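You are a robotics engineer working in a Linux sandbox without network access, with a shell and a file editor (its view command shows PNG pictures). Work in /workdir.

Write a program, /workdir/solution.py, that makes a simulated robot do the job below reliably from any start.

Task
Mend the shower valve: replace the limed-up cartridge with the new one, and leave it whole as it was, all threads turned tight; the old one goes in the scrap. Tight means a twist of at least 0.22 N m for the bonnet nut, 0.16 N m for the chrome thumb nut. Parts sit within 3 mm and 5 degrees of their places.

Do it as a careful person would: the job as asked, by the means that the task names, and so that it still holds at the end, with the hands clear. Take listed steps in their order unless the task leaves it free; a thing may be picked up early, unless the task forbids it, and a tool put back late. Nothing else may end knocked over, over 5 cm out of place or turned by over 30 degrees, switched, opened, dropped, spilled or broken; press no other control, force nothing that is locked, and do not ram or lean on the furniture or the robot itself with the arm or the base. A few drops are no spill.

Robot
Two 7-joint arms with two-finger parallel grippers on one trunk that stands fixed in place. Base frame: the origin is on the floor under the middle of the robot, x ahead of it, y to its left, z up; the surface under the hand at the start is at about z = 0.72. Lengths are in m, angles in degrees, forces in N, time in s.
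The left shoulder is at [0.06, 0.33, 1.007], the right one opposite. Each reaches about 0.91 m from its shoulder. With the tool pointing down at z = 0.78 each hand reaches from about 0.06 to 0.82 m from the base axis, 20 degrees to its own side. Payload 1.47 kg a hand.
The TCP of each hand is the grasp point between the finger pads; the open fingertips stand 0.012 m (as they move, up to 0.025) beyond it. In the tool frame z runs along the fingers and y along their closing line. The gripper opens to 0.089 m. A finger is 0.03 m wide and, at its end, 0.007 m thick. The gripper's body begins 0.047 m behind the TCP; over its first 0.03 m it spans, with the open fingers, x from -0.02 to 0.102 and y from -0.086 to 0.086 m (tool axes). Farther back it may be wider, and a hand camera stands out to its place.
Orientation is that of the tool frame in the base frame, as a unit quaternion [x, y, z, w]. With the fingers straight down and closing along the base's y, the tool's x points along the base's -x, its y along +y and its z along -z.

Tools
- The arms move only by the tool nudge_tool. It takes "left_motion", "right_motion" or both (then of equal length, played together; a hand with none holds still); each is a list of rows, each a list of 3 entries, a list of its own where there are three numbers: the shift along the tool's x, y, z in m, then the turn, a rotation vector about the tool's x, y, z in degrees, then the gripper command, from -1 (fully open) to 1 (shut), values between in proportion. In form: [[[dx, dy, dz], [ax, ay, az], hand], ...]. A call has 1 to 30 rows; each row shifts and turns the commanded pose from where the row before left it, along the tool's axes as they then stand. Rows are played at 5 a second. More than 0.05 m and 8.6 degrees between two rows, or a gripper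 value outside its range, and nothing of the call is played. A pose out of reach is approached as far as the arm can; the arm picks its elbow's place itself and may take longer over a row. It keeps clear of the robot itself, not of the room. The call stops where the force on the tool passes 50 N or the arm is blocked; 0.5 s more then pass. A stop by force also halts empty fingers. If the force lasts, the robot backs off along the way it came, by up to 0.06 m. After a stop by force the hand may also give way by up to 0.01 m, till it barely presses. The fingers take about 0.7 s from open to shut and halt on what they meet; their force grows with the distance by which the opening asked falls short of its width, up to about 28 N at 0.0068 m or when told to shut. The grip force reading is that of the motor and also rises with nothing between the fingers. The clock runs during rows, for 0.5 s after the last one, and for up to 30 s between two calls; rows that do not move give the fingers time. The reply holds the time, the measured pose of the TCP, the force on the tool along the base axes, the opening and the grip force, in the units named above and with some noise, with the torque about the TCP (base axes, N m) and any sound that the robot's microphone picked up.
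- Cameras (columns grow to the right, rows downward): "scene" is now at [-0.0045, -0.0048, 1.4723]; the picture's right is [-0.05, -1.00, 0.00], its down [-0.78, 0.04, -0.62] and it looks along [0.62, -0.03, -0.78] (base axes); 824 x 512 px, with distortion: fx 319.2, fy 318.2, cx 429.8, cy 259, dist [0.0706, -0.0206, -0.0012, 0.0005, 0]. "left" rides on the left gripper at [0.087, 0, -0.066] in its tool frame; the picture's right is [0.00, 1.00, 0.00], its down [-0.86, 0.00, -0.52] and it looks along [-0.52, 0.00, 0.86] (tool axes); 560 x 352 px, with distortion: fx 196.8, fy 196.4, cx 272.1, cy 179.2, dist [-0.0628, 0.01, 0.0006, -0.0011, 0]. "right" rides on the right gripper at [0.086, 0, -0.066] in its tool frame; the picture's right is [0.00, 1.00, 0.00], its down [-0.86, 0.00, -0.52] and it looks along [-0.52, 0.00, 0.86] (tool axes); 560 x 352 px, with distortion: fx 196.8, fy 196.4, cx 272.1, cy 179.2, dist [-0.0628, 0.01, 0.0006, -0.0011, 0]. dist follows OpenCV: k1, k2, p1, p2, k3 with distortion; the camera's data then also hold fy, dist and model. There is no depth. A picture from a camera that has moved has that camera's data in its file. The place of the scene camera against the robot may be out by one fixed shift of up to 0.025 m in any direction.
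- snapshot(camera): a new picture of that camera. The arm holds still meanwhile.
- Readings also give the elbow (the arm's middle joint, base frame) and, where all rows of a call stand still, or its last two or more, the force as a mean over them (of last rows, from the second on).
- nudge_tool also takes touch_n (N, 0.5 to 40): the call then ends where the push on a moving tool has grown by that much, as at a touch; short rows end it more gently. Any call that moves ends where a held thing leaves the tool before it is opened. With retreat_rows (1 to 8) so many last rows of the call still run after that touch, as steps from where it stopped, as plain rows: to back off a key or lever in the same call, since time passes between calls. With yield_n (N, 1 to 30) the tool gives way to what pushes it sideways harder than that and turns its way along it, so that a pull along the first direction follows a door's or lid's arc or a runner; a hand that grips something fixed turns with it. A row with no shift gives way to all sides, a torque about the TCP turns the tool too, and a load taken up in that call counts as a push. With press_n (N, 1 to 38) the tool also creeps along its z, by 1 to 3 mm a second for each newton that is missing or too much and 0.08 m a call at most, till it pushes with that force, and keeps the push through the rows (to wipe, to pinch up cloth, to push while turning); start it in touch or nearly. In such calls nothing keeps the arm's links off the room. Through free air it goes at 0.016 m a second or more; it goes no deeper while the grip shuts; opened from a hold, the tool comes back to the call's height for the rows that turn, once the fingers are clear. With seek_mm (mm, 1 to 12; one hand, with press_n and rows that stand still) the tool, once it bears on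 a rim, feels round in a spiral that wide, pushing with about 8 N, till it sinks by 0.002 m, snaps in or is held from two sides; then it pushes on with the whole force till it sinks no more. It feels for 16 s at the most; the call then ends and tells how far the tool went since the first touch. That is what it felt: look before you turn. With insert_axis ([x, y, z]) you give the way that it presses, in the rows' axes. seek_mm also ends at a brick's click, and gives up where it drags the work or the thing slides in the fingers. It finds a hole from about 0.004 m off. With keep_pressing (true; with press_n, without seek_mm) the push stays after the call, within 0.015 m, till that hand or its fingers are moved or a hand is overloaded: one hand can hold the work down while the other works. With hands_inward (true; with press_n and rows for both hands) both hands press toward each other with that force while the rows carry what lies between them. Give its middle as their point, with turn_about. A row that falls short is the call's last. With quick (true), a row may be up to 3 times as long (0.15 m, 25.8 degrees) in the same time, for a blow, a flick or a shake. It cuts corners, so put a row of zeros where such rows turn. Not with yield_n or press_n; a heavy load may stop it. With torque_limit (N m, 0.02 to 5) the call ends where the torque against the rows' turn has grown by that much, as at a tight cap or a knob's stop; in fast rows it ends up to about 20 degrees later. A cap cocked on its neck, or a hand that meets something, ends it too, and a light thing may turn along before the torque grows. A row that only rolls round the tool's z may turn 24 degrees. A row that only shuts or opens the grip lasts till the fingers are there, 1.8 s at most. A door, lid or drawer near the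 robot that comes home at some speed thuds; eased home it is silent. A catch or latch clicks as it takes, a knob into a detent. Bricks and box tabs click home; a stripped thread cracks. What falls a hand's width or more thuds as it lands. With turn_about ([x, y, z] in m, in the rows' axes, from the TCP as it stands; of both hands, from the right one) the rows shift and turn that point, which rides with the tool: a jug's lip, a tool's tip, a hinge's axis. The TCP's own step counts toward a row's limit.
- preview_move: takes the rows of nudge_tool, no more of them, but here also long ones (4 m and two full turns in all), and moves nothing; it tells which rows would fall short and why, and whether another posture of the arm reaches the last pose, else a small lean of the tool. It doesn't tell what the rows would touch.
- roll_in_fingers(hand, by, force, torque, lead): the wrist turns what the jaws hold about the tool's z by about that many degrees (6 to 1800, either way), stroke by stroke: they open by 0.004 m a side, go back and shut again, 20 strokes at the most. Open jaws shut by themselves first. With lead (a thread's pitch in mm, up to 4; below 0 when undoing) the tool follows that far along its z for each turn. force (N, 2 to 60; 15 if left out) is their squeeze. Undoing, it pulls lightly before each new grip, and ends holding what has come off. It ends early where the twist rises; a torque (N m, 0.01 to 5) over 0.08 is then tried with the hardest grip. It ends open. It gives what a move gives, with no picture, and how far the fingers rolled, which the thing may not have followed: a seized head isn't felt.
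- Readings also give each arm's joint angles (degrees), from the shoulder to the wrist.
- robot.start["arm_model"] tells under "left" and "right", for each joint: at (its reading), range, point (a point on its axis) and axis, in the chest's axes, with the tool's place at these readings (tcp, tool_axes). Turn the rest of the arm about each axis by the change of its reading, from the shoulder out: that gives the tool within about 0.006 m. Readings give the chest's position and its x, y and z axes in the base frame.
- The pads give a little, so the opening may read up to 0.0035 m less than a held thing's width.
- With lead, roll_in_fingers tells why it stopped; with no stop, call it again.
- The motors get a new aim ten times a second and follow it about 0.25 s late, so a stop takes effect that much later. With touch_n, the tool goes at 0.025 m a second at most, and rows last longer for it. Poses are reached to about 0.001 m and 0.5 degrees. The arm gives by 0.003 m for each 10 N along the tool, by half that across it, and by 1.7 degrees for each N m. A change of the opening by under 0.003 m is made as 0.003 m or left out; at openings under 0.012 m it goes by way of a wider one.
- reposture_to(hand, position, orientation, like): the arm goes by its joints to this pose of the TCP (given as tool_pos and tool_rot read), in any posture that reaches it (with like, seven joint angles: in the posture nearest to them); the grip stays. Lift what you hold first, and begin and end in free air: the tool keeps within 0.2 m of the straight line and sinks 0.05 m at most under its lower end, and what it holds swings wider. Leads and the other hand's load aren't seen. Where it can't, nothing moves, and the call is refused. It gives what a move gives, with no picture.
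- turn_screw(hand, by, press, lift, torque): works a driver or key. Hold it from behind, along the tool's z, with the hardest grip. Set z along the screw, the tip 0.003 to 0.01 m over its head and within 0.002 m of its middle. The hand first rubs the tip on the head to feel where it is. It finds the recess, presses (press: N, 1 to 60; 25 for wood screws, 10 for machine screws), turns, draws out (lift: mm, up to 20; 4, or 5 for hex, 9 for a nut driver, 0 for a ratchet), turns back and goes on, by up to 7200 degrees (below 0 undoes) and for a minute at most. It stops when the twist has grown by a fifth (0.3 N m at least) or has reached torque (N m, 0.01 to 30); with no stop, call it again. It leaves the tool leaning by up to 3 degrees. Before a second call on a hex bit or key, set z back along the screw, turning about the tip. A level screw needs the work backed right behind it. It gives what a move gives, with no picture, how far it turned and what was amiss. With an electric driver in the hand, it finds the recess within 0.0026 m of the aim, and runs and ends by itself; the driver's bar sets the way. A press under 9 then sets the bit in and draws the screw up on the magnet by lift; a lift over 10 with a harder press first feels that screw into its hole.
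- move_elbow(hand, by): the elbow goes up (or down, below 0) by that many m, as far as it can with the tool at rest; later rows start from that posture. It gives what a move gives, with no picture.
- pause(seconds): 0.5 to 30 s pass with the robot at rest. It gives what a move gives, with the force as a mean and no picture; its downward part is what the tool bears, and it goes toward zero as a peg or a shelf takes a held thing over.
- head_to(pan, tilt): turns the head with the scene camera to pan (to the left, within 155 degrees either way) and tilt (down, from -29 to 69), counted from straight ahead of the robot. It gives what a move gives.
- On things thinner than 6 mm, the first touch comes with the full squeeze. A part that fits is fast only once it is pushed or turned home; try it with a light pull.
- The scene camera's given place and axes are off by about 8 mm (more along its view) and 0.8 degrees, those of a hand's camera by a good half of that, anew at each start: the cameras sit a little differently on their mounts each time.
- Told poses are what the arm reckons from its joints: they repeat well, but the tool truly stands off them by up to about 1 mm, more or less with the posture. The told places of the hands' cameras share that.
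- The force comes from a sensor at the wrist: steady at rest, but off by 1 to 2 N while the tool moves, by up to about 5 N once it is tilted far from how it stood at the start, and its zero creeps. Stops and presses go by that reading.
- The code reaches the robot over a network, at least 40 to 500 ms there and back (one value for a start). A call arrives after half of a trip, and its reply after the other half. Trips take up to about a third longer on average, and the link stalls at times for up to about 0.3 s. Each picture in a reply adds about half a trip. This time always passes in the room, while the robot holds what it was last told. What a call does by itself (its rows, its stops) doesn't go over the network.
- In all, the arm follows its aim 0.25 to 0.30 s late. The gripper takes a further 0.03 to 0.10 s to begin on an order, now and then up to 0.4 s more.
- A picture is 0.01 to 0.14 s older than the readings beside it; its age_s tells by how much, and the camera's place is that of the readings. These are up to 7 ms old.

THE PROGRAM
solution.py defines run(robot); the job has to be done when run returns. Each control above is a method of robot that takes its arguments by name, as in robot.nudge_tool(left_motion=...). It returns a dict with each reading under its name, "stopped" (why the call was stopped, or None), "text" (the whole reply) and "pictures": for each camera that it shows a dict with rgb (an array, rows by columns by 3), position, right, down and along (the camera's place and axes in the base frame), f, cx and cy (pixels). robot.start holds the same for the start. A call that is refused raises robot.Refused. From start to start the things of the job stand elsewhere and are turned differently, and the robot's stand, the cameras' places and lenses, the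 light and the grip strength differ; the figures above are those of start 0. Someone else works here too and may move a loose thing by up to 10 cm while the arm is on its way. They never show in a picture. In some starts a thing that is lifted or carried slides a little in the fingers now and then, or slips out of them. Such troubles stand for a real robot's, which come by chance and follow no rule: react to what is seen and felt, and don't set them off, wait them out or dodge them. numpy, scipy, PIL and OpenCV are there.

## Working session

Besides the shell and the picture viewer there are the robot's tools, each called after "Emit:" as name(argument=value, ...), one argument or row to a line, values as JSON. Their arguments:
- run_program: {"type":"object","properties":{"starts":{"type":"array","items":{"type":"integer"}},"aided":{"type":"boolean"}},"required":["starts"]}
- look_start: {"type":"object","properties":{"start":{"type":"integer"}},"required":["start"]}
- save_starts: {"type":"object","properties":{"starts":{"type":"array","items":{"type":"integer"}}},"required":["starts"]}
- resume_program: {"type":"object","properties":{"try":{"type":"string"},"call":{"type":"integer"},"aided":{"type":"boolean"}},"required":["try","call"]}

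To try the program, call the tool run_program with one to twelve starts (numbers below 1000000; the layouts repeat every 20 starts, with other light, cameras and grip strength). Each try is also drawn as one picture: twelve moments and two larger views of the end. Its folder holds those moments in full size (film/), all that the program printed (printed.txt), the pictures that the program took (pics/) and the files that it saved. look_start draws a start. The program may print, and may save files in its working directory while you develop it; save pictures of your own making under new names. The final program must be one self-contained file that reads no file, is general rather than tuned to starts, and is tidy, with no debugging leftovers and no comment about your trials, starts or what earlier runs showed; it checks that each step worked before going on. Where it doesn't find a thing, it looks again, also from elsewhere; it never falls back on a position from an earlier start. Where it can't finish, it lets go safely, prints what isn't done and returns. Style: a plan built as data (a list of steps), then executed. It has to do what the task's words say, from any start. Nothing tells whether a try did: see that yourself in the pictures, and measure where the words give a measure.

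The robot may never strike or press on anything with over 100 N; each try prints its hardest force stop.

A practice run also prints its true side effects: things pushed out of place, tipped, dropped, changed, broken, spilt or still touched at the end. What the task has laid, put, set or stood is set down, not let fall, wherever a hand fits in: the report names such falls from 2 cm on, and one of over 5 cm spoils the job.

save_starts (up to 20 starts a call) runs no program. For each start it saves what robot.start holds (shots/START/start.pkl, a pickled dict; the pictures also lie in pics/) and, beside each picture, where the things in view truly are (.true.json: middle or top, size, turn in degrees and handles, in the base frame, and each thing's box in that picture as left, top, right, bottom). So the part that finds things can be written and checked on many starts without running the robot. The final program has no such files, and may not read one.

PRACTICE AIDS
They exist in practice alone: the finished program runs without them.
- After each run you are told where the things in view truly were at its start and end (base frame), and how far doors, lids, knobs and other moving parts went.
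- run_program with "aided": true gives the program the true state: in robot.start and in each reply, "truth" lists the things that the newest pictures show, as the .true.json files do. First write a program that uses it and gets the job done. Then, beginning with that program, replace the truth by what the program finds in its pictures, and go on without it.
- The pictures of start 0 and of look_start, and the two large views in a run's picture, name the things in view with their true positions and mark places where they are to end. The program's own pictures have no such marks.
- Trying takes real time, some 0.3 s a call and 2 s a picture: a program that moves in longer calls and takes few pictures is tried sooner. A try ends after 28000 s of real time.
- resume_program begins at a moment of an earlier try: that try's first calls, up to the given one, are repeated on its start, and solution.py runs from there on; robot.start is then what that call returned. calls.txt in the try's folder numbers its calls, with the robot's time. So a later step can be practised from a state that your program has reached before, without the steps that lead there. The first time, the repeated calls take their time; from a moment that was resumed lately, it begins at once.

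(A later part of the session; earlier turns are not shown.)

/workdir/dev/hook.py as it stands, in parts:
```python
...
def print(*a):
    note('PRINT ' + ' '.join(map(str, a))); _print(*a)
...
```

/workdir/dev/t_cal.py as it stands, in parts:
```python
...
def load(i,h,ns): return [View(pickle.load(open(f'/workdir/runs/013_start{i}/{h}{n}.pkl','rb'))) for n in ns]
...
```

```bash
cd /workdir/dev/src; cat 3b_fallen.py 6_plan.py
```

```text
# ---------------------------------------------------------------- parts that have fallen

def find_changes(before, after, valve, known, cell=0.003):
    """The places on the table, the clearest first, that show something new and are not hidden by known posts."""
    def contrast(image):
        return cv2.GaussianBlur(np.abs(image - cv2.GaussianBlur(image, (0, 0), 8)).max(axis=-1), (0, 0), 1.5)

    (old, shown, places), (new, _, _) = (view.plan(valve.position, valve.z + 0.01, 0.7, cell)
                                         for view in (before, after))
    old, new = np.log(old.clip(0) + 20), np.log(new.clip(0) + 20)
    x, y, _ = np.moveaxis(places - valve.position, -1, 0)
    on_table = shown & (x > TABLE_REACH[0]) & (x < TABLE_REACH[1]) & (np.abs(y) < TABLE_REACH[2])
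    change = np.minimum(contrast(new - old), contrast(new)) * on_table
    found = []
    for at in zip(*np.nonzero((change == cv2.dilate(change, np.ones((11, 11)))) & (change > 0.05))):
        sight = (after.position - places[at]) / (after.position[2] - places[at][2])
        ray = np.array([(*(places[at] + sight * rise), 0.012) for rise in np.arange(-0.012, 0.15, 0.005)])
        if room_between(ray, known) > 0:
            found.append((change[at], places[at]))
    note(f"changes {[(round(float(c), 3), p[:2].round(3).tolist()) for c, p in sorted(found, key=lambda f: -f[0])[:6]]}")
    return [place for _, place in sorted(found, key=lambda sighting: -sighting[0])]


def lying(part, p):
    """A part's pose from a lie: the place of its middle, its azimuth, its tilt and its spin."""
    return Pose(p[:3], rotation=turn_z(p[3]) @ turn_y(p[4]) @ turn_z(p[5])) @ Pose(-part.middle)


def ways_to_lie(part, step):
    """Lies of a part on a floor at the origin, so close together that its edges move by about a step."""
    lies = []
    for tilt in part.tilts:
        lever = part.span * (1.0 if len(part.spins) > 1 else np.sin(np.radians(tilt)))
        azimuths = np.linspace(0, 360, int(1 + 5 * lever / step), endpoint=False)
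        for spin in part.spins if tilt % 180 else (0,):
            height = -part.bottom(lying(part, [0, 0, 0, 0, tilt, spin]))
            lies += [(0, 0, height, azimuth, tilt, spin) for azimuth in azimuths]
    return np.array(lies)


def edge_layers(view, blur):
    """Eight pictures that tell, from -1 to 1, how clearly an edge runs in each of eight directions."""
    dx, dy = (cv2.GaussianBlur(slope, (0, 0), blur) for slope in view.slopes)
    xx, yy, xy = (np.mean(a * b, axis=-1) for a, b in ((dx, dx), (dy, dy), (dx, dy)))
    angles = np.arange(8)[:, None, None] * np.pi / 4
    layers = ((yy - xx) * np.cos(angles) - 2 * xy * np.sin(angles)) / (xx + yy + 4.0 / (1 + blur ** 2))
    layers[:, [0, -1]] = layers[:, :, [0, -1]] = 0
    return layers.astype(np.float32)


def balance(angles):
    """Weights for an outline's points that give all directions the same say, so straight edges score nothing."""
    doubled, weight = np.exp(2j * angles), np.full(angles.shape, 1 / angles.shape[-1])
    for _ in range(3):
        weight /= 1 + 0.9 * np.real(doubled * np.sum(weight / doubled, axis=-1, keepdims=True))
        weight /= weight.sum(axis=-1, keepdims=True)
    return weight


def match_lies(view, layers, part, rotations, middles, shifts):
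    """How well a part's contours lie on a picture's edges: a row for each shift, a column for each lie."""
    edges, showing = contours(part.body, part.rims, unit(view.position - middles[0]) @ rotations)
    share = np.cumsum(showing, axis=1) / showing.sum(axis=1, keepdims=True)
    chosen = np.argmax(share[:, None] > np.linspace(0.01, 0.99, 50)[:, None], axis=2)
    edges = np.take_along_axis(edges, chosen[..., None], axis=1)
    points = middles[:, None] + (edges[..., :3] - part.middle) @ rotations.transpose(0, 2, 1)
    pixels = view.project(points)
    along = view.project(points + 1e-4 * edges[..., 3:] @ rotations.transpose(0, 2, 1)) - pixels
    angles = np.arctan2(along[..., 1], along[..., 0])
    at = pixels + (view.project(middles + shifts[:, None]) - view.project(middles))[:, :, None] + 0.5
    u, v = (np.clip(at[..., k], 0, layers.shape[2 - k] - 1).astype(int) for k in (0, 1))
    return np.sum(layers[np.round(angles * 8 / np.pi).astype(int) % 8, v, u] * balance(angles), axis=-1)


def scan(views, part, spot, reach, floors, fineness=1):
    """Tries a part in all the ways it may lie, tile by tile round a spot; gives lies, the most promising first.

    floors(place) lists the heights on which it may rest about there."""
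    step = (0.0013 + part.span / 16) / fineness
    lies = ways_to_lie(part, step)
    rotations = np.array([lying(part, lie).rotation for lie in lies])
    kinds = [(lies[:, 4:] == kind).all(axis=1) for kind in np.unique(lies[:, 4:], axis=0)]
    maps = []
    for view in views:
        scale = view.picture["f"] / (view.position[2] - spot[2])
        layers, patch = edge_layers(view, 0.3 * step * scale), (int(2 * part.body[0][2] * scale),) * 2
        cues = np.dstack([cv2.blur(cue, patch) for cue in (layers.max(axis=0), coloured(view.rgb, part))])
        maps.append((view, layers, cues))

    tile, found = step * np.array(list(product(np.arange(-4.5, 5), np.arange(-4.5, 5), [0]))), []
    offsets = 10 * step * np.arange(-round(reach / step / 10), round(reach / step / 10) + 1)
    for x, y in product(spot[0] + offsets, spot[1] + offsets):
        for floor in floors((x, y)):
            here = lies + (x, y, floor, 0, 0, 0)
            places = (np.median(here[:, :3], axis=0) + tile)[None]
            seeing = [m for m in maps if m[0].shows(m[0].project(places)).mean() > 0.5]
            if len(seeing) < 2:
                continue
            busy, hue = np.mean([sample(cues, view.project(places))[0] for view, _, cues in seeing], axis=0).T
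            worth = (busy > 0.2) & (hue > 0.25)
            if worth.any():
                score = sum(match_lies(view, layers, part, rotations, here[:, :3], tile[worth])
                            for view, layers, _ in seeing)
                score *= np.minimum(0.5 + hue[worth], 1)[:, None] / (len(seeing) + 0.5)
                for kind in kinds:
                    shift, lie = np.unravel_index(np.argmax(score * kind), score.shape)
                    found.append((score[shift, lie], here[lie] + [*tile[worth][shift], 0, 0, 0]))
    return [lie for _, lie in sorted(found, key=lambda sighting: -sighting[0])]


def fit_lie(views, part, guess):
    """Adjusts a lie to the pictures; gives it, how clearly it shows there, and its merit against other lies."""
    lie, spread = guess, np.array([0.003, 0.003, 0.001, 8, 8, 8 if len(part.spins) > 1 else 0.01])
    for reaches in ((5, 3), (3, 2), (1.5, 1)):
        if np.radians(abs(wrap(lie[4], 180))) * part.radius < 0.002:
            lie = guess = np.array([*lie[:4], 180 * round(lie[4] / 180), lie[5]])
            spread[4] = 0.01
        outlines, rotation = [], lying(part, lie).rotation
        for view in views:
            edges, showing = contours(part.body, part.rims, unit(view.position - lie[:3])[None] @ rotation)
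            outlines.append((view, edges[showing > 0.5]))
        lie, seen = fit_edges(lambda p: [(view, placed(edges, lying(part, p))) for view, edges in outlines],
                              guess, spread, reaches, lie)
    clear = np.mean([clarity(view, placed(edges, lying(part, lie))) for view, edges in outlines])
    patch = lie[:3] + circle(0.7 * part.body[0][2], 0)[None, :, :3]
    hue = np.mean([coloured(sample(view.rgb, view.project(patch)), part) for view in views])
    flat = spread[4] < 1
    return lie, clear * min(hue / 0.3, 1), (seen - 0.25 + 0.1 * flat) * sum(len(edges) for _, edges in outlines) ** 0.7


def clarity(view, outline):
    """How well an outline lies on a picture's edges in all directions, from -1 to 1."""
    pixels, normal, across, askew = view.probe(outline, np.zeros(1))
    match = ((across ** 2 - askew ** 2) / (across ** 2 + askew ** 2 + 20))[:, 0] * view.shows(pixels)
    return float(match @ balance(np.arctan2(normal[:, 1], normal[:, 0])))


def likeliest_lie(views, part, lies, floors):
    """Fits the first lies, then those of a finer scan round the best of them; gives the best of all."""
    best = max((fit_lie(views, part, lie) for lie in lies[:8]), key=lambda fit: fit[2])
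    finer = scan(views, part, best[0][:3], 0, floors, fineness=2)
    return max([best] + [fit_lie(views, part, lie) for lie in finer[:8]], key=lambda fit: fit[2])


def distinct(lies, part, count):
    """The first lie at each of so many places."""
    chosen = []
    for lie in lies:
        if len(chosen) < count and all(np.linalg.norm(lie[:3] - other[:3]) > part.body[0][2] for other in chosen):
            chosen.append(lie)
    return chosen

# ---------------------------------------------------------------- the plan

PLAN = [
    ("find the valve", Bench.survey),
    ("measure it with the right hand", Bench.gauge, "right"),
    ("measure it with the left hand", Bench.gauge, "left"),
    ("take off the handle", Bench.take_off, HANDLE),
    ("take off the stop ring", Bench.take_off, RING),
    ("undo the left thumb nut", Bench.take_off, LEFT_NUT),
    ("undo the right thumb nut", Bench.take_off, RIGHT_NUT),
    ("take off the face plate", Bench.take_off, PLATE),
    ("undo the bonnet nut", Bench.take_off, BONNET),
    ("put the old cartridge in the scrap", Bench.scrap, OLD_CARTRIDGE),
    ("fit the new cartridge", Bench.fit, NEW_CARTRIDGE),
    ("screw on the bonnet nut", Bench.fit, BONNET),
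    ("fit the face plate", Bench.fit, PLATE),
    ("screw on the right thumb nut", Bench.fit, RIGHT_NUT),
    ("screw on the left thumb nut", Bench.fit, LEFT_NUT),
    ("fit the stop ring", Bench.fit, RING),
    ("fit the handle", Bench.fit, HANDLE),
    ("take the hands clear", Bench.clear_hands),
]


def carry_out(bench, words, action, *arguments):
    for _ in range(ATTEMPTS):
        try:
            if bench.lost:
                bench.recover()
            return action(bench, *arguments)
        except (Setback, bench.robot.Refused) as setback:
            print(f"{words}: {setback}")
            bench.back_off()
    raise Trouble(f"{ATTEMPTS} attempts failed")


def run(robot):
    bench = Bench(robot)
    for number, step in enumerate(PLAN):
        try:
            carry_out(bench, *step)
        except Trouble as trouble:
            bench.give_up()
            print(f"Stopped: {trouble}. Not done: {'; '.join(words for words, *_ in PLAN[number:])}.")
            return
    print("The valve is mended.")
```

```bash
cd /workdir/dev/src; sed -n 268,362p 5_job.py
```

```text
        top = posts(part.body, arm.pose @ arm.held)[:, 2].max()
        arm.move(arm.aim.raised(top + 0.01 - arm.body(arm.pose)[:, 2].min()), 0.01)

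    def lift_clear(self, arm, force):
        """Lifts the held part straight up, off the valve if it is on it; lets go if it is caught."""
        part, rise = arm.load, 0.015
        if apart((arm.pose @ arm.held).position, self.seat(part).position) < 0.02:
            rise = max(rise, self.valve.z + part.entry + 0.01 - arm.underside)
        caught = arm.feel(arm.aim.z + rise, force, step=0.005)
        self.check_hold(arm)
        if caught:
            self.release(arm)
            raise Setback(f"the {part.name} did not come free")
        self.fitted.discard(part)

    def set_down(self, arm, pose):
        """Stands the held part on a level surface."""
        part, hand = arm.load, pose @ arm.held.inverse()
        self.travel(arm, hand.raised(0.045))
        lowest = pose.z + part.hold - 0.012
        touched = arm.feel(hand.z + 0.012, force=3.0, step=0.004) or arm.feel(lowest, force=2.0, step=0.001)
        self.check_hold(arm)
        if arm.underside > pose.z + 0.004:
            self.check_slide(arm)
        if arm.underside > pose.z + 0.004 or not touched:
            self.clutter = np.vstack([self.clutter, posts(part.body, pose)])
            self.lost = part, pose
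            raise Setback(f"the {part.name} did not come to stand where it should")
        self.loose[part] = Pose([*(arm.pose @ arm.held).position[:2], pose.z], (arm.pose @ arm.held).yaw)
        self.release(arm)

    def free_spot(self, arm, rotation):
        """A pose, clear of all else, in which the held part rests on the table with that rotation but for its yaw."""
        part, standing, options = arm.load, self.obstacles(), []
        laid = Pose(rotation=rotation) @ Pose([0, 0, -part.height / 2])
        laid = laid.raised(-part.bottom(laid))
        hand = laid @ arm.held.inverse()
        regrip = min(regrips(part, laid), key=lambda option: option[0], default=None) if laid.tilt > 30 else None
        lean, nearest = np.sin(np.radians(hand.tilt)), -0.11 if laid.tilt < 10 else -0.05
        for x, y in product(np.arange(-0.1, 0.13, 0.02), np.arange(0.18, 0.56, 0.02) * arm.side):
            spot = arm.valve @ Pose([x, y, 0])
            room = room_between(posts(part.body, spot @ laid, -1), standing)
            cost = 100 * (max(0.035 - room, 0) + max(nearest - x + part.radius, 0)) + 3 * apart((x, y), part.aside)
            options.append((cost, spot))
        spots = sorted(options, key=lambda option: option[0])[:60 if regrip or lean > 0.3 else 20]
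        options = []
        for (cost, spot), turn in product(spots, range(-180, 180, 30)):
            spot = spot.turned(turn)
            cost += self.awkwardness(arm, spot @ hand) + lean * abs(abs(arm.off_middle(spot @ hand)) - 70) / 60
            if regrip:
                cost += self.awkwardness(arm, spot @ regrip[1]) + abs(arm.off_middle(spot @ regrip[1])) / 150
            options.append((cost + abs(turn) / 1000, spot))
        return min(options, key=lambda option: option[0])[1] @ laid

    def put_aside(self, arm):
        """Stands the held part on a free spot of the table."""
        self.set_down(arm, self.free_spot(arm, np.eye(3)))

    # ------------------------------------------------------------ threads and seats

    def unscrew(self, arm, part):
        thread, turned = part.thread, 0.0
        hand = self.seat(part).raised(part.hold)
        while turned < 3 * 360 * thread.length / (thread.pitch / 1000):
            rolled, why = arm.roll(by=-1800, force=30, lead=-thread.pitch)
            turned += max(rolled, 90)
            if "come off" in why and abs(arm.gap - part.width) < 0.003:
                arm.jaws(0.0)
                self.note_hold(arm, part, Pose(self.seat(part).raised(thread.length).position, arm.pose.yaw))
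                return
            arm.jaws(part.width + 0.012)
            risen = min(turned / 360 * thread.pitch / 1000, thread.length)
            arm.settle(Pose(hand.raised(risen).position, arm.aim.yaw))
        raise Setback(f"the {part.name} did not come off its thread")

    def screw_down(self, arm, part):
        thread, turned = part.thread, 0.0
        hand = self.seat(part).raised(part.hold)
        arm.load = None
        if arm.held.z < -part.hold - 0.002:
            arm.jaws(part.width + 0.012)
            arm.settle(Pose(hand.raised(thread.length).position, arm.aim.yaw))
        while True:
            rolled, why = arm.roll(by=1800, force=30, lead=thread.pitch, torque=thread.tight + 0.05)
            turned += max(rolled, 90)
            arm.jaws(part.width + 0.012)
            left = 0.0 if "twist" in why else max(thread.length - turned / 360 * thread.pitch / 1000, 0)
            arm.settle(Pose(hand.raised(left).position, arm.aim.yaw))
            if "twist" in why:
                return
            if turned > 2 * 360 * thread.length / (thread.pitch / 1000):
                raise Setback(f"the {part.name} did not catch on its thread")

    def tighten(self, arm, part):
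        """Turns a nut on in small steps, in a full grip, till the wrist at rest bears enough twist."""
```

```bash
cd /workdir/dev/src; cat 2_parts.py 4_arm.py
```

```text
# ---------------------------------------------------------------- the valve and its parts

ALL_ROUND = tuple(range(0, 360, 15))


@dataclass(frozen=True)
class Thread:
    pitch: float    # mm
    length: float   # from where it catches to where it is home
    tight: float    # the twist asked for, N m


@dataclass(frozen=True)
class Clasp:
    """A way to grip a fallen part: the jaws touch it along two lines, on its sides or on its end faces."""
    centre: tuple
    width: float
    length: float
    yaws: tuple = ALL_ROUND
    by_faces: bool = False


def by_faces(height, length):
    return Clasp((0, 0, height / 2), height, length, (0, 180), by_faces=True)


@dataclass(frozen=True, eq=False)
class Part:
    name: str
    hand: str
    seat: tuple                 # its place in the valve's frame
    entry: float                # the height of its underside where it first meets the valve
    aside: tuple                # where it is best put down, in the valve's frame
    width: float                # across the grip
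    hold: float                 # the height of the TCP in the grip
    colour: str
    body: list                  # rods, the main one first
    rounds: list                # radius and height of circular edges, the top face's outer one first
    lower_rounds: list          # those that show when it has fallen over
    clasps: list
    tilts: tuple = (0, 20, 45, 70, 90, 110, 135, 160, 180)      # at which it may come to rest
    spins: tuple = (0,)                                         # about its own axis, where that matters
    marks: list = field(default_factory=list)                   # edges that show how it is turned
    top: list = None            # edges that show between the fingers, if not all of these do
    period: float = 360.0       # the turn after which it looks the same
    grips: tuple = ALL_ROUND    # the hand's yaws against it at which the jaws meet its flats
    thread: Thread = None

    @property
    def height(self):
        return max(end[2] for _, end, _ in self.body)

    @property
    def radius(self):
        return max(np.hypot(x, y) + radius for (x, y, _), _, radius in self.body)

    @property
    def middle(self):
        return np.mean(self.body[0][:2], axis=0)

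    @property
    def span(self):
        """How far it reaches from its middle."""
        return max(self.radius, self.height - self.middle[2])

    @property
    def outline(self):
        return np.vstack([circle(r, z, spacing=max(0.002, r / 14)) for r, z in self.rounds] + self.marks)

    @property
    def rims(self):
        return np.vstack([circle(r, z) for r, z in self.rounds + self.lower_rounds])

    def bottom(self, pose):
        """The height of its lowest point."""
        return posts(self.body, pose, -1)[:, 2].min()


ARC_RADIUS = 0.0615     # of the red and blue arcs on the face plate, 45 degrees to either side of x
FACE_HEIGHT = 0.087     # of that face over the table
BOARD_HEIGHT = 0.02


def plate_marks():
    marks = [circle(0.0057, 0.003, (-0.0647, 0.0), spacing=0.0015)]
    for side in (1, -1):
        marks += [circle(radius, 0.003, start=45 * side - 21, end=45 * side + 21) for radius in (0.0573, 0.0658)]
        marks += [line(*(heading(side * end) * radius + (0, 0, 0.003) for radius in (0.0588, 0.0643)))
                  for end in (22, 68)]
    return marks


def lug_marks():
    sides = [line((-0.0184, y, 0.0355), (-0.021, y, 0.0355), 0.0004) for y in (0.0036, -0.0036)]
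    return sides + [line((-0.0215, -0.003, 0.0355), (-0.0215, 0.003, 0.0355), 0.0003)]


def lever_marks():
    sides = [line((-0.026, y, 0.025), (-0.058, y, 0.025), 0.002) for y in (0.004, -0.004)]
    return sides + [line((-0.06, -0.003, 0.025), (-0.06, 0.003, 0.025))]


HANDLE = Part(
    "handle", "left", seat=(0, 0, 0.115), entry=0.136, aside=(-0.04, 0.41), width=0.044, hold=0.026, colour="chrome",
    body=[rod(0.022, 0, 0.027), rod(0.0185, 0.027, 0.0304)]
    + [((-0.06, y, 0.021), (-0.022, y, 0.021), 0.0038) for y in (0.0022, -0.0022)],
    rounds=[(0.0185, 0.0302), (0.0109, 0.0304)], lower_rounds=[(0.022, 0.027), (0.022, 0), (0.006, 0)],
    clasps=[Clasp((0, 0, 0.0135), 0.044, 0.027, (0, 180)), Clasp((-0.02, 0, 0.021), 0.083, 0.007, (90, 270)),
            by_faces(0.0304, 0.03)],
    tilts=(0, 20, 90, 160, 180), spins=(0, 109, 180, -109), marks=lever_marks(),
    grips=(0, 18, 36, 144, 162, 180, 198, 216, 324, 342))
RING = Part(
    "stop ring", "left", seat=(0, 0, 0.104), entry=0.136, aside=(0.045, 0.42), width=0.032, hold=0.0265, colour="red",
    body=[rod(0.016, 0, 0.011)], rounds=[(0.016, 0.011)], lower_rounds=[(0.016, 0)],
    clasps=[Clasp((0, 0, 0.0055), 0.032, 0.011), by_faces(0.011, 0.025)], tilts=(0, 20, 45, 70, 90),
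    marks=[square(0.0108, 0.011)], period=90, grips=tuple(range(0, 360, 18)))
LEFT_NUT = Part(
    "left thumb nut", "left", seat=(0, 0.06, 0.087), entry=0.099, aside=(-0.04, 0.50), width=0.024, hold=0.0265,
    colour="chrome", body=[rod(0.012, 0.005, 0.014), rod(0.0082, 0, 0.005)],
    rounds=[(0.012, 0.014), (0.0028, 0.014)], lower_rounds=[(0.012, 0.005), (0.0082, 0), (0.0035, 0)],
    clasps=[Clasp((0, 0, 0.0095), 0.024, 0.009), by_faces(0.014, 0.014)],
    thread=Thread(pitch=1.0, length=0.006, tight=0.16))
RIGHT_NUT = replace(LEFT_NUT, name="right thumb nut", hand="right", seat=(0, -0.06, 0.087), aside=(0.0, -0.26))
PLATE = Part(
    "face plate", "left", seat=(0, 0, 0.084), entry=0.136, aside=(-0.01, 0.26), width=0.040, hold=0.030,
    colour="chrome", body=[rod(0.020, 0.003, 0.020), rod(0.0814, 0, 0.003)],
    rounds=[(0.020, 0.020), (0.0814, 0.003), (0.0085, 0.020)], lower_rounds=[],
    clasps=[Clasp((0, 0, 0.0115), 0.040, 0.017)], tilts=(0, 8, 16, 24, 32, 40), marks=plate_marks(),
    top=[circle(0.020, 0.020), circle(0.0085, 0.020)], grips=tuple(range(0, 360, 30)))
BONNET = Part(
    "bonnet nut", "left", seat=(0, 0, 0.0545), entry=0.136, aside=(0.045, 0.51), width=0.053, hold=0.038,
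    colour="brass", body=[rod(0.0266, 0, 0.029)],
    rounds=[(0.0262, 0.029), (0.010, 0.029)], lower_rounds=[(0.0271, 0), (0.023, 0)],
    clasps=[Clasp((0, 0, 0.0145), 0.053, 0.029), by_faces(0.029, 0.04)],
    thread=Thread(pitch=1.5, length=0.0045, tight=0.22))
NEW_CARTRIDGE = Part(
    "new cartridge", "right", seat=(0, 0, 0.036), entry=0.080, aside=(0.0, -0.28), width=0.010, hold=0.095,
    colour="blue", body=[rod(0.0174, 0, 0.0425), rod(0.007, 0.0425, 0.063), rod(0.006, 0.063, 0.1)],
    rounds=[(0.0174, 0.0425)], lower_rounds=[(0.0174, 0), (0.006, 0.1)],
    clasps=[Clasp((0, 0, 0.084), 0.012, 0.028), Clasp((0, 0, 0.02), 0.035, 0.007)],
    tilts=(0, 15, 50, 65, 78, 90, 100, 110),
    marks=[square(0.010, 0.098)] + lug_marks(), grips=(0, 90, 180, 270),
    top=[square(0.008, 0.100), circle(0.0174, 0.0425), circle(0.0075, 0.043, spacing=0.001)])
OLD_CARTRIDGE = replace(NEW_CARTRIDGE, name="old cartridge", hand="left", colour="mottled", aside=(0.0, 0.26))
AS_FOUND = (OLD_CARTRIDGE, BONNET, PLATE, LEFT_NUT, RIGHT_NUT, RING, HANDLE)

VALVE_BODY = ([rod(0.027, 0, 0.075), rod(0.008, 0, 0.099, y=0.06), rod(0.008, 0, 0.099, y=-0.06),
               ((0, -0.12, 0.035), (0, 0.12, 0.035), 0.018)]
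              + [rod(0.035, 0, BOARD_HEIGHT, x, y) for x in (-0.028, 0.028) for y in np.linspace(-0.113, 0.113, 7)])
TABLE_REACH = (-0.17, 0.45, 0.62)       # from the valve: toward the robot, away from it, to either side
TRAY_SIZE = (0.11, 0.15)
TRAY_FLOOR = 0.004
TRAY_CORNERS = [(x * TRAY_SIZE[0], y * TRAY_SIZE[1], 0.025) for x, y in ((.5, .5), (.5, -.5), (-.5, -.5), (-.5, .5))]
TRAY_BODY = ([(TRAY_CORNERS[k - 1], TRAY_CORNERS[k], 0.005) for k in range(4)]
             + [rod(0.035, 0, TRAY_FLOOR, x, y) for x in (-0.022, 0.022) for y in (-0.042, 0.0, 0.042)])

# ---------------------------------------------------------------- an arm

TOOL_AXES = np.diag([-1.0, 1.0, -1.0])      # of the tool's frame in the hand's, and the other way round
CAMERA_OFFSET = 0.087                       # of the camera from the TCP, seen from above
FULL_OPENING = 0.089
PITCHES = (-28.0, 68.0)                     # between which the hand clears the table, its camera rising
WRIST_LENGTH = 0.247                        # from the TCP to the wrist
WRIST_SWING = 130.0                         # how far the hand may turn either way from its middle yaw


def fingertips(gap):
    """How far the fingertips stand beyond the TCP."""
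    return float(np.interp(gap, [0, 0.012, 0.024, 0.035, 0.055, 0.07, 0.089],
                           [0.024, 0.0248, 0.0249, 0.0243, 0.0218, 0.0183, 0.012]))


def hand_body(gap):
    rods = [rod(0.04, 0.045, 0.06), rod(0.04, 0.045, 0.06, x=-0.075), rod(0.05, 0.1, 0.2), rod(0.09, 0.24, 0.3)]
    for side in (1, -1):
        rods += [rod(0.008, -fingertips(gap), -0.005, x, side * (gap / 2 + 0.004)) for x in (-0.008, 0.008)]
        rods += [rod(0.022, 0.01, 0.02, y=side * (gap / 2 + 0.02)),
                 rod(0.03, 0.045, 0.06, y=side * 0.06), rod(0.048, 0.045, 0.06, -0.055, side * 0.04)]
    return rods


def regrips(part, pose):
    """Ways to take a fallen part and, by pitching the hand, set it down more nearly upright.

    Gives (cost, the hand's pose, the width to grip, the hand's pitch when setting down)."""
    ahead, deep = (a.ravel() for a in np.meshgrid(np.arange(-0.01, 0.011, 0.002), np.arange(-0.003, 0.016, 0.001)))

    def corner_below(rotation, width):
        """How far the lowest corner of a finger lies under the clasp's centre."""
        up = rotation[2]
        return deep * up[2] + 0.015 * abs(up[0]) + ahead * up[0] + (width / 2 + 0.008) * abs(up[1])

    for clasp in part.clasps:
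        along = np.linspace(-0.5, 0.5, 25)[:, None] * clasp.length
        for yaw, angle in product(clasp.yaws, range(-180, 180, 4)):
            jaws = turn_x(90 * clasp.by_faces) @ turn_z(yaw) @ turn_y(angle)
            rotation = pose.rotation @ jaws
            pitch = bearing([rotation[2, 2], -rotation[2, 0]])
            roll = abs(bearing([np.hypot(rotation[2, 0], rotation[2, 2]), rotation[2, 1]]))
            if not PITCHES[0] <= pitch < 50 or roll > 25:
                continue
            on_pad = np.mean((np.abs(ahead - along * np.sin(np.radians(angle))) < 0.0135)
                             & (deep + along * np.cos(np.radians(angle)) > 0.0005), axis=0) * clasp.length
            room = pose.point(clasp.centre)[2] - corner_below(rotation, clasp.width) - part.bottom(pose)
            for square_on in wrap(angle + np.arange(0, 360, 90)):
                end = float(np.clip(square_on, *PITCHES))
                short, laid = abs(square_on - end), Pose(rotation=turn_y(end) @ jaws.T)
                if short > 20:
                    continue
                drop = corner_below(turn_y(end), clasp.width) - (laid.point(clasp.centre)[2] - part.bottom(laid))
                costs = (0.004 / (on_pad + 1e-6) + 1000 * np.maximum(0.0005 - room, 0)
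                         + 30 * np.maximum(0.004 - room, 0) + 100 * np.maximum(drop + 0.002, 0)
                         + 10 * np.abs(ahead) + 10 * np.abs(deep - 0.01))
                best = np.argmin(costs)
                cost = (costs[best] + laid.tilt / 60 + short / 25 + roll / 30 + (abs(pitch) + abs(end)) / 300
                        + 30 * (laid.point(part.middle)[2] - part.bottom(laid))
                        + 1.5 * (laid.tilt > max(pose.tilt - 30, 25)))
                tcp = Pose([-ahead[best], 0, fingertips(clasp.width) - deep[best]])
                yield cost, Pose(pose.point(clasp.centre), rotation=rotation) @ tcp, clasp.width, end


def path(start, end, step):
    """The poses after start on the short way to end, close enough together to be rows."""
    turn, shift = wrap(end.yaw - start.yaw), end.position - start.position
    tip = Rot.from_matrix(start.turned(turn).rotation.T @ end.rotation).as_rotvec()
    count = int(max(np.linalg.norm(shift) / step, (abs(turn) + np.degrees(np.linalg.norm(tip))) / 8.0) + 0.999) or 1
    return [Pose(start.position + share * shift,
                 rotation=start.turned(share * turn).rotation @ Rot.from_rotvec(share * tip).as_matrix())
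            for share in np.linspace(0, 1, count + 1)[1:]]


class Arm:
    def __init__(self, robot, name):
        self.robot, self.name = robot, name
        self.side = 1 if name == "left" else -1
        self.shoulder = np.array([0.06, 0.33 * self.side, 1.007])
        self.mount = np.zeros(6)        # of its camera, see View
        self.valve = None               # as this arm reckons it
        self.load = None                # the part it holds
        self.held = None                # that part's pose in the hand's frame
        self.width = 0.0                # and its width between the jaws
        self.opening = FULL_OPENING
        self.posture = None             # its joint angles when first withdrawn
        self.reply = robot.start
        self.aim = self.pose

    def reading(self, what):
        return self.reply[f"{self.name}_{what}"]

    @property
    def pose(self):
        return Pose(self.reading("tool_pos"), rotation=Rot.from_quat(self.reading("tool_rot")).as_matrix() @ TOOL_AXES)

    @property
    def gap(self):
        return self.reading("finger_gap")

    @property
    def twist(self):
        """The torque against a clockwise turn, as seen from above."""
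        return self.reading("wrist_torque")[2]

    @property
    def underside(self):
        """The height of the held part's underside."""
        return (self.pose @ self.held).z

    @property
    def elbow_out(self):
        """How far the elbow has swung out of the upright plane through shoulder and wrist."""
        across = heading(bearing(self.pose.point([0, 0, WRIST_LENGTH]) - self.shoulder) + 90)
        return abs(across @ (self.reading("elbow") - self.shoulder))

    def look(self):
        return View(self.robot.snapshot(camera=self.name)["pictures"][self.name], self.mount)

    def off_middle(self, pose):
        """How far a pose's yaw lies from the one at which the wrist's last joint is about centred."""
        return wrap(pose.yaw - 180 * self.side - 0.8 * bearing(pose.position - self.shoulder))

    def wound(self):
        """The same for the present pose, counting past half a turn."""
        joint = self.side * self.reading("joint angles")[6]
        return joint + wrap(self.off_middle(self.aim) - joint)

    def turn_to(self, start, wound, end):
        """The turn from one yaw to another that keeps the wrist within its range."""
        rough = self.off_middle(end) - wound
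        return rough + wrap(end.yaw - start.yaw - rough)

    def overreach(self, pose):
        """How far a pose lies beyond the arm's easy reach or, below zero, too near its shoulder."""
        wrist = pose.point([0, 0, WRIST_LENGTH])
        span = np.sqrt(max(0.64 ** 2 - (wrist[2] - self.shoulder[2]) ** 2, 0.0)) + 0.066
        distance = apart(wrist, self.shoulder)
        return distance - float(np.clip(distance, 0.21, span))

    def within_reach(self, pose):
        return pose.moved_to(pose.position - self.overreach(pose) * heading(bearing(pose.position - self.shoulder)))

    def body(self, pose, gap=None):
        """The hand at a pose and what it holds, as hanging posts, with room for a slide in the fingers."""
        rows = posts(hand_body(self.gap if gap is None else gap), pose, -1)
        if self.load:
            rows = np.vstack([rows, posts(self.load.body, (pose @ self.held).raised(-0.01), -1)])
        return rows

    def play(self, steps, **options):
        """Plays (shift, turn) steps, given in the hand's frame; tells whether all were played."""
        command = 1 - 2 * self.opening / FULL_OPENING
        rows = [[(TOOL_AXES @ shift).tolist(), (TOOL_AXES @ turn).tolist(), command] for shift, turn in steps]
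        for first in range(0, len(rows), 30):
            self.reply = self.robot.nudge_tool(**{f"{self.name}_motion": rows[first:first + 30]}, **options)
            if self.reply["stopped"] or "out of reach" in self.reply["text"] or "press_n" in options:
                self.aim = self.pose
                return False
        return True

    def follow(self, poses, **options):
        steps = [a.inverse() @ b for a, b in zip([self.aim] + poses, poses)]
        self.aim = poses[-1]
        return self.play([(s.position, Rot.from_matrix(s.rotation).as_rotvec(degrees=True)) for s in steps], **options)

    def move(self, pose, step=0.02, **options):
        """Goes straight to a pose, turning the short way; tells whether it got there."""
        return self.follow(path(self.aim, pose, step), **options)

    def reposture(self, pose):
        """Goes by the joints to a pose, in the arm's first posture."""
        self.reply = self.robot.reposture_to(
            hand=self.name, position=pose.position.tolist(), like=self.posture,
            orientation=Rot.from_matrix(pose.rotation @ TOOL_AXES).as_quat().tolist())
        self.aim = self.pose

    def raise_elbow(self):
        self.reply = self.robot.move_elbow(hand=self.name, by=0.3)

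    def rest(self, rows=1, **options):
        self.play([(np.zeros(3), np.zeros(3))] * rows, **options)

    def settle(self, pose, within=0.0008):
        """Goes to a nearby pose and corrects what the readings say is left."""
        self.move(pose)
        for allowed in (within, within, within + 0.0002):
            shift = self.pose.position - pose.position
            turn = Rot.from_matrix(self.pose.rotation @ pose.rotation.T).as_rotvec()
            crooked = np.degrees(np.linalg.norm(turn)) > 0.45
            if np.linalg.norm(shift) < allowed and not crooked:
                break
            self.aim = Pose(pose.position + 0.7 * shift,
                            rotation=Rot.from_rotvec(0.7 * crooked * turn).as_matrix() @ pose.rotation)
            self.move(pose)

    def feel(self, z, force=3.0, step=0.0015):
        """Goes straight up or down to a height; tells whether it met something on the way."""
        return not self.move(self.aim.at_height(z), step, touch_n=force)

    def jaws(self, opening):
        self.opening = min(opening, FULL_OPENING)
        self.rest()

    def roll(self, **options):
        """Rolls what lies between the jaws; gives how far, and why it stopped."""
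        self.reply = self.robot.roll_in_fingers(hand=self.name, **options)
        self.aim = self.pose
        self.opening = 0.0 if self.reading("gripper_force") > 5 else self.gap
        rolled = re.search(r"fingers rolled: (-?[\d.]+)", self.reply["text"])
        why = re.search(r"stopped: (.*)", self.reply["text"])
        return abs(float(rolled.group(1))) if rolled else 0.0, why.group(1) if why else ""
```

```bash
cd /workdir/runs/036_start203; wc -l calls.txt; ls pics | grep png | tr '\n' ' '; echo; cut -c1-150 calls.txt | sed -n '1,5p'; cat ../../dev/build.sh; ls ../../dev
```

```text
672 calls.txt
000_left.png 000_right.png 000_scene.png 008_scene.png 011_right.png 013_right.png 016_right.png 018_right.png 021_right.png 033_left.png 035_left.png 038_left.png 040_left.png 043_left.png 066_scene.png 068_left.png 071_left.png 073_left.png 076_left.png 078_left.png 081_left.png 198_left.png 205_left.png 210_right.png 219_right.png 236_left.png 244_left.png 268_left.png 276_left.png 294_right.png 303_right.png 346_left.png 359_scene.png 361_left.png 363_left.png 365_left.png 367_left.png 369_left.png 371_left.png 373_left.png 375_left.png 377_left.png 379_left.png 381_left.png 383_left.png 386_left.png 388_left.png 391_left.png 394_left.png 396_left.png 398_left.png 410_scene.png 412_left.png 414_left.png 416_left.png 418_left.png 420_left.png 422_left.png 424_left.png 426_left.png 428_left.png 430_left.png 432_left.png 434_left.png 438_left.png 440_left.png 443_left.png 446_left.png 448_left.png 450_left.png 462_scene.png 464_left.png 466_left.png 468_left.png 471_left.png 473_left.png 475_left.png 477_left.png 479_left.png 481_left.png 483_left.png 485_left.png 487_left.png 489_left.png 491_left.png 493_left.png 497_left.png 499_left.png 501_left.png 513_scene.png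 515_left.png 517_left.png 519_left.png 521_left.png 523_left.png 525_left.png 527_left.png 529_left.png 531_left.png 533_left.png 535_left.png 537_left.png 540_left.png 542_left.png 544_left.png 548_left.png 550_left.png 552_left.png 566_scene.png 568_left.png 570_left.png 572_left.png 575_left.png 577_left.png 579_left.png 581_left.png 583_left.png 585_left.png 587_left.png 589_left.png 591_left.png 594_left.png 596_left.png 598_left.png 602_left.png 604_left.png 606_left.png 617_scene.png 619_left.png 621_left.png 623_left.png 626_left.png 628_left.png 630_left.png 632_left.png 634_left.png 636_left.png 639_left.png 641_left.png 643_left.png 646_left.png 648_left.png 650_left.png 654_left.png 656_left.png 658_left.png 671_scene.png 673_left.png 675_left.png 677_left.png 680_left.png 682_left.png 684_left.png 686_left.png 688_left.png 690_left.png 692_left.png 694_left.png 696_left.png 699_left.png 701_left.png 703_left.png 706_left.png 708_left.png 710_left.png 
1 3.9 s nudge_tool
2 5.5 s move_elbow
3 9.5 s nudge_tool
4 11.0 s move_elbow
5 12.4 s head_to
#!/bin/bash
# build.sh [dev [extra python line]]
cd /workdir/dev
cat $(ls src/[0-9]*.py | LC_ALL=C sort) > ../solution.py
if [ "$1" = dev ]; then cat hook.py >> ../solution.py; echo "$2" >> ../solution.py; else sed -i '/^ *note(/d' ../solution.py; fi
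python3 -m py_compile ../solution.py && rm -rf ../__pycache__ && wc -l ../solution.py
build.sh
e1.py
e10.py
e11.py
e2.py
e3.py
e4.py
e5.py
e6.py
e7.py
e8.py
e9.py
fallback_1.py
geo.py
head.py
hook.py
ld.py
lib0.py
mont.py
p1_geom.py
p2_view.py
sec.sh
src
src_v1
src_v2
src_v3
src_v4
src_v5
sumr.sh
t_c1.py
t_c2.py
t_cal.py
t_d1.py
t_dims.py
t_e1.py
t_e2.py
t_e3.py
t_e4.py
t_f1.py
t_f2.py
t_f3.py
t_f4.py
t_f5.py
t_f6.py
t_g.py
t_g2.py
t_g3.py
t_gap.py
t_h.py
t_h2.py
t_hue.py
t_ih.py
t_ih2.py
t_ih3.py
t_ih4.py
t_ih5.py
t_ih6.py
t_j7.py
t_jt.py
t_l.py
t_ov.py
t_r1.py
t_rg.py
t_ring.py
t_route.py
t_s2.py
t_slid.py
t_sub.py
t_tr.py
t_v.py
t_v1.py
t_v2.py
t_yaw.py
tr.sh
x_blind.py
x_drop.py
x_elbow.py
x_facet.py
x_fit.py
x_off.py
x_pitch.py
x_tight.py
x_tip.py
```

```bash
cd /workdir/runs/036_start203; sed -n '336,412p' calls.txt | tr '\n' ';'; cat ../../dev/mont.py; cat ../../dev/hook.py; cat ../../dev/sumr.sh
```

```text
336 1442.4 s nudge_tool;337 1442.7 s snapshot;338 1447.0 s nudge_tool;339 1447.3 s snapshot;340 1451.5 s nudge_tool;341 1452.0 s snapshot;342 1461.0 s nudge_tool;343 1462.7 s nudge_tool;344 1463.0 s snapshot;345 1467.3 s nudge_tool;346 1467.5 s snapshot;347 1471.8 s nudge_tool;348 1472.1 s snapshot;349 1490.2 s nudge_tool;350 1492.3 s nudge_tool;351 1492.7 s snapshot;352 1497.0 s nudge_tool;353 1497.3 s snapshot;354 1501.6 s nudge_tool;355 1501.9 s snapshot;356 1506.8 s nudge_tool;357 1511.1 s nudge_tool;358 1512.1 s nudge_tool;359 1513.2 s nudge_tool;360 1518.0 s nudge_tool;361 1519.3 s nudge_tool;362 1520.6 s nudge_tool;363 1523.0 s nudge_tool;364 1524.7 s nudge_tool;365 1530.2 s nudge_tool;366 1531.8 s move_elbow;367 1532.1 s snapshot;368 1537.8 s nudge_tool;369 1538.1 s snapshot;370 1541.6 s nudge_tool;371 1541.8 s snapshot;372 1547.3 s nudge_tool;373 1547.6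 s snapshot;374 1556.5 s nudge_tool;375 1556.8 s snapshot;376 1562.7 s nudge_tool;377 1562.9 s snapshot;378 1565.6 s nudge_tool;379 1565.9 s snapshot;380 1573.0 s nudge_tool;381 1573.2 s snapshot;382 1575.1 s nudge_tool;383 1575.4 s snapshot;384 1577.2 s nudge_tool;385 1577.5 s snapshot;386 1582.8 s nudge_tool;387 1583.1 s snapshot;388 1587.4 s nudge_tool;389 1587.7 s snapshot;390 1592.4 s nudge_tool;391 1592.7 s snapshot;392 1596.4 s move_elbow;393 1603.4 s nudge_tool;394 1604.9 s nudge_tool;395 1605.2 s snapshot;396 1609.4 s nudge_tool;397 1609.7 s snapshot;398 1614.0 s nudge_tool;399 1614.3 s snapshot;400 1632.5 s nudge_tool;401 1634.3 s nudge_tool;402 1634.6 s snapshot;403 1638.8 s nudge_tool;404 1639.1 s snapshot;405 1643.4 s nudge_tool;406 1643.7 s snapshot;407 1648.7 s nudge_tool;408 1652.1 s nudge_tool;409 1653.2 s nudge_tool;410 1654.2 s nudge_tool;411 1659.0 s nudge_tool;412 1660.4 s nudge_tool;import sys
from PIL import Image
# usage: mont.py out cols scale [crop=l,t,r,b] files...
out,cols,sc=sys.argv[1],int(sys.argv[2]),float(sys.argv[3]); fs=sys.argv[4:]
crop=None
if fs[0].startswith('crop='): crop=tuple(map(int,fs[0][5:].split(','))); fs=fs[1:]
ims=[Image.open(f).convert('RGB') for f in fs]
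if crop: ims=[i.crop(crop) for i in ims]
ims=[i.resize((int(i.width*sc),int(i.height*sc)),Image.BICUBIC) for i in ims]
w=max(i.width for i in ims);h=max(i.height for i in ims)
W=Image.new('RGB',(w*cols,h*((len(ims)+cols-1)//cols)))
for j,i in enumerate(ims): W.paste(i,((j%cols)*w,(j//cols)*h))
W.save(out)


# ================================================================ development only
import pickle, time, traceback, sys as _sys
_log = open('trace.txt', 'w')
def note(text):
    _log.write('      * %s\n' % text); _log.flush()

class Spy:
    def __init__(s, robot):
        s.r = robot; s.start = robot.start; s.Refused = robot.Refused; s.n = 0; s.last = robot.start; s.seen = {}; s.rel = None
    def __getattr__(s, name):
        def call(**k):
            s.n += 1
            who = [f.name for f in traceback.extract_stack()[:-1] if f.name not in ('play', 'follow', '<module>', 'run', '_run', 'carry_out', 'carry', 'rest', 'move', 'look', 'cross')][-3:]
            drop = globals().get('DROPS', {}).get(getattr(s, 'step', None))
            if drop and name == 'nudge_tool' and s.bench.working and s.bench.working.load and drop[0] in who and who[-1] == (drop[3] if len(drop) > 3 else 'travel'):
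                arm = s.bench.working; key = arm.name + '_motion'; rows = k[key]; del DROPS[s.step]
                rng = np.random.default_rng(int(abs(s.start['left_tool_pos'][0] * 1e4 + s.start['right_tool_pos'][1] * 1e5)) + s.n)
                at = min(int(rng.uniform(*drop[1:3]) * len(rows)), len(rows) - 1)
                wide = 1 - 2 * (arm.load.width + 0.006) / FULL_OPENING
                at = min(at, 26); rows = rows[:at] + [[a, b, wide] for a, b, _ in rows[at:at + 3]]
                s.r.nudge_tool(**{key: rows + [[[0, 0, 0], [0, 0, 0], wide]]}); note('DROP %s at row %d of %d' % (arm.load.name, at, len(k[key])))
                r = s.r.nudge_tool(**{key: [[[0, 0, 0], [0, 0, 0], 1]]}); r['stopped'] = 'the held thing left the tool'
                fake = r
            else: fake = None
            try: r = fake or getattr(s.r, name)(**k)
            except s.r.Refused as e:
                note('REFUSED %s %s' % (name, e)); raise
            if name == 'snapshot':
                d = dict(r['pictures'][k['camera']]); b = s.bench; arm = b.arms.get(k['camera'])
                d['rgb'] = cv2.imencode('.png', d['rgb'])[1]
                d.update(truth=r.get('truth'), who=who, step=s.step, readings={a: v for a, v in s.last.items() if a != 'pictures'})
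                if arm: d.update(mount=arm.mount, table=arm.valve and arm.valve.z, held=arm.load and (arm.load.name, arm.held.position, arm.held.rotation))
                pickle.dump(d, open('p%03d.pkl' % s.n, 'wb'))
                _log.write('%d snap %s %s\n' % (s.n, k['camera'], '>'.join(who)))
            else:
                s.last = r
                h = k.get('hand') or ('left' if 'left_motion' in k else 'right')
                R = Rot.from_quat(r[h + '_tool_rot']).as_matrix() @ TOOL_AXES
                e = Rot.from_matrix(R).as_euler('xyz', degrees=True)
                extra = [x for x in r['text'].split('\n') if not x.startswith(('left_', 'right_', 'chest', 'head pan', 'time_s')) and 'joints allow' not in x and x.strip()]
                extra = ' | '.join(extra).replace("; the commanded pose now lies on the row's line, as far along as the tool got", '').replace('the force on the tool changed by as much as was asked', 'touch')
                _log.write('%d t%.0f %s %s p %.4f %.4f %.4f e %.1f %.1f %.1f F %.1f %.1f %.1f Tz %.2f g %.4f %.0f j7 %.0f %s\n' % (
                    s.n, r['time_s'], h[0], '>'.join(who), *r[h + '_tool_pos'], *e, *r[h + '_wrist_force'], r[h + '_wrist_torque'][2], r[h + '_finger_gap'], r[h + '_gripper_force'], r[h + '_joint angles'][6], extra[:300]))
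            for t in r.get('truth') or []:
                c = np.array(t.get('centre', t.get('top'))); key = t['name']
                old = s.seen.setdefault(key, [])
                if not any(np.abs(c - o[0]).max() < 0.0015 and abs(wrap(t['yaw'] - o[1])) < 3 and abs((t.get('tilt') or 0) - o[2]) < 2 for o in old):
                    old.append((c, t['yaw'], t.get('tilt') or 0)); del old[:-(3 if 'thumb' in key else 1)]
                    if s.n > 1: _log.write('        T %s %.3f %.3f %.3f y%.0f t%s\n' % (key, *c, t['yaw'], t.get('tilt')))
            _log.flush()
            return r
        return call

_run, _carry_out, _init, _locate = run, carry_out, Bench.__init__, Bench.locate
def carry_out(bench, words, *a):
    bench.robot.step = words; _log.write('== %s\n' % words)
    if words == globals().get('STOP_AT'): raise SystemExit
    return _carry_out(bench, words, *a)
def _i(self, robot):
    _init(self, robot); robot.bench = self
Bench.__init__ = _i
def _l(self, arm, part):
    p = _locate(self, arm, part); note('located %s %.4f %.4f yaw %.1f' % (part.name, *p.position[:2], p.yaw)); return p
Bench.locate = _l
_print = print
def print(*a):
    note('PRINT ' + ' '.join(map(str, a))); _print(*a)
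def run(robot):
    spy = Spy(robot); t = time.process_time()
    try: _run(spy)
    except SystemExit: pass
    except Exception: print(traceback.format_exc())
    for a in spy.bench.arms.values():
        if a.valve: note('valve %s %s %.2f mount %s' % (a.name, a.valve.position.round(4), a.valve.yaw, a.mount.round(4)))
    note('cpu %.0f' % (time.process_time() - t))
#!/bin/bash
# sumr.sh prefix : drops, regrips and setbacks
for d in /workdir/runs/$1*; do echo "## $(basename $d) $(grep -c '^[0-9]' $d/trace.txt) calls, elbow $(grep -c raise_elbow $d/trace.txt) repost $(grep -c '>reposture' $d/trace.txt)"
awk '/^[0-9]+ /{n=$1} /^==/{if(l)print l; l=""; st=substr($0,4)} /DROP/{l=l sprintf("%s@%d[%s] ", "", n, st); d=1} /T /&&d==1&&0{} /\* close/{l=l "c"} /\* wide/{l=l "W"} /\* regrip/{l=l sprintf("R(%s,%s>%s)",$9,$7,$11)} /PRINT/&&!/mended/{m=$0; sub(/.*: the /,"",m); if(m~/slipped/)m="slip"; l=l " <" m "> "} END{if(l)print l}' $d/trace.txt | cut -c1-420; done
```

```bash
cd /workdir/runs/036_start203; sed -n '300,336p' calls.txt | tr '\n' ';'; cd pics; python3 ../../../dev/mont.py /tmp/m.png 3 1 346_left.png 359_scene.png 394_left.png 396_left.png 398_left.png 386_left.png; for f in 346 394 396 398; do python3 -c "
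import json;d=json.load(open('${f}_left.json'));print({k:d[k] for k in d if k in('position','along')})"; done
```

```text
300 1357.1 s nudge_tool;301 1363.0 s nudge_tool;302 1364.6 s move_elbow;303 1370.2 s nudge_tool;304 1370.5 s snapshot;305 1372.0 s nudge_tool;306 1374.2 s nudge_tool;307 1376.8 s nudge_tool;308 1377.8 s nudge_tool;309 1378.8 s nudge_tool;310 1380.3 s nudge_tool;311 1383.0 s nudge_tool;312 1384.2 s nudge_tool;313 1386.7 s nudge_tool;314 1388.3 s nudge_tool;315 1393.6 s nudge_tool;316 1394.9 s move_elbow;317 1395.2 s snapshot;318 1401.3 s nudge_tool;319 1401.6 s snapshot;320 1406.7 s nudge_tool;321 1407.0 s snapshot;322 1410.5 s nudge_tool;323 1410.8 s snapshot;324 1418.2 s nudge_tool;325 1418.5 s snapshot;326 1420.3 s nudge_tool;327 1420.6 s snapshot;328 1422.4 s nudge_tool;329 1422.7 s snapshot;330 1427.7 s nudge_tool;331 1428.0 s snapshot;332 1431.9 s nudge_tool;333 1432.2 s snapshot;334 1434.0 s nudge_tool;335 1434.3 s snapshot;336 1442.4 s nudge_tool;{'position': [0.538, 0.4456, 0.8759], 'along': [-0.3681, 0.3616, -0.8566]}
{'position': [0.5308, 0.2558, 0.9059], 'along': [0.1462, 0.4961, -0.8559]}
{'position': [0.6073, 0.3103, 0.906], 'along': [-0.5157, 0.0122, -0.8566]}
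{'position': [0.5356, 0.369, 0.9057], 'along': [0.1214, -0.5046, -0.8548]}
```

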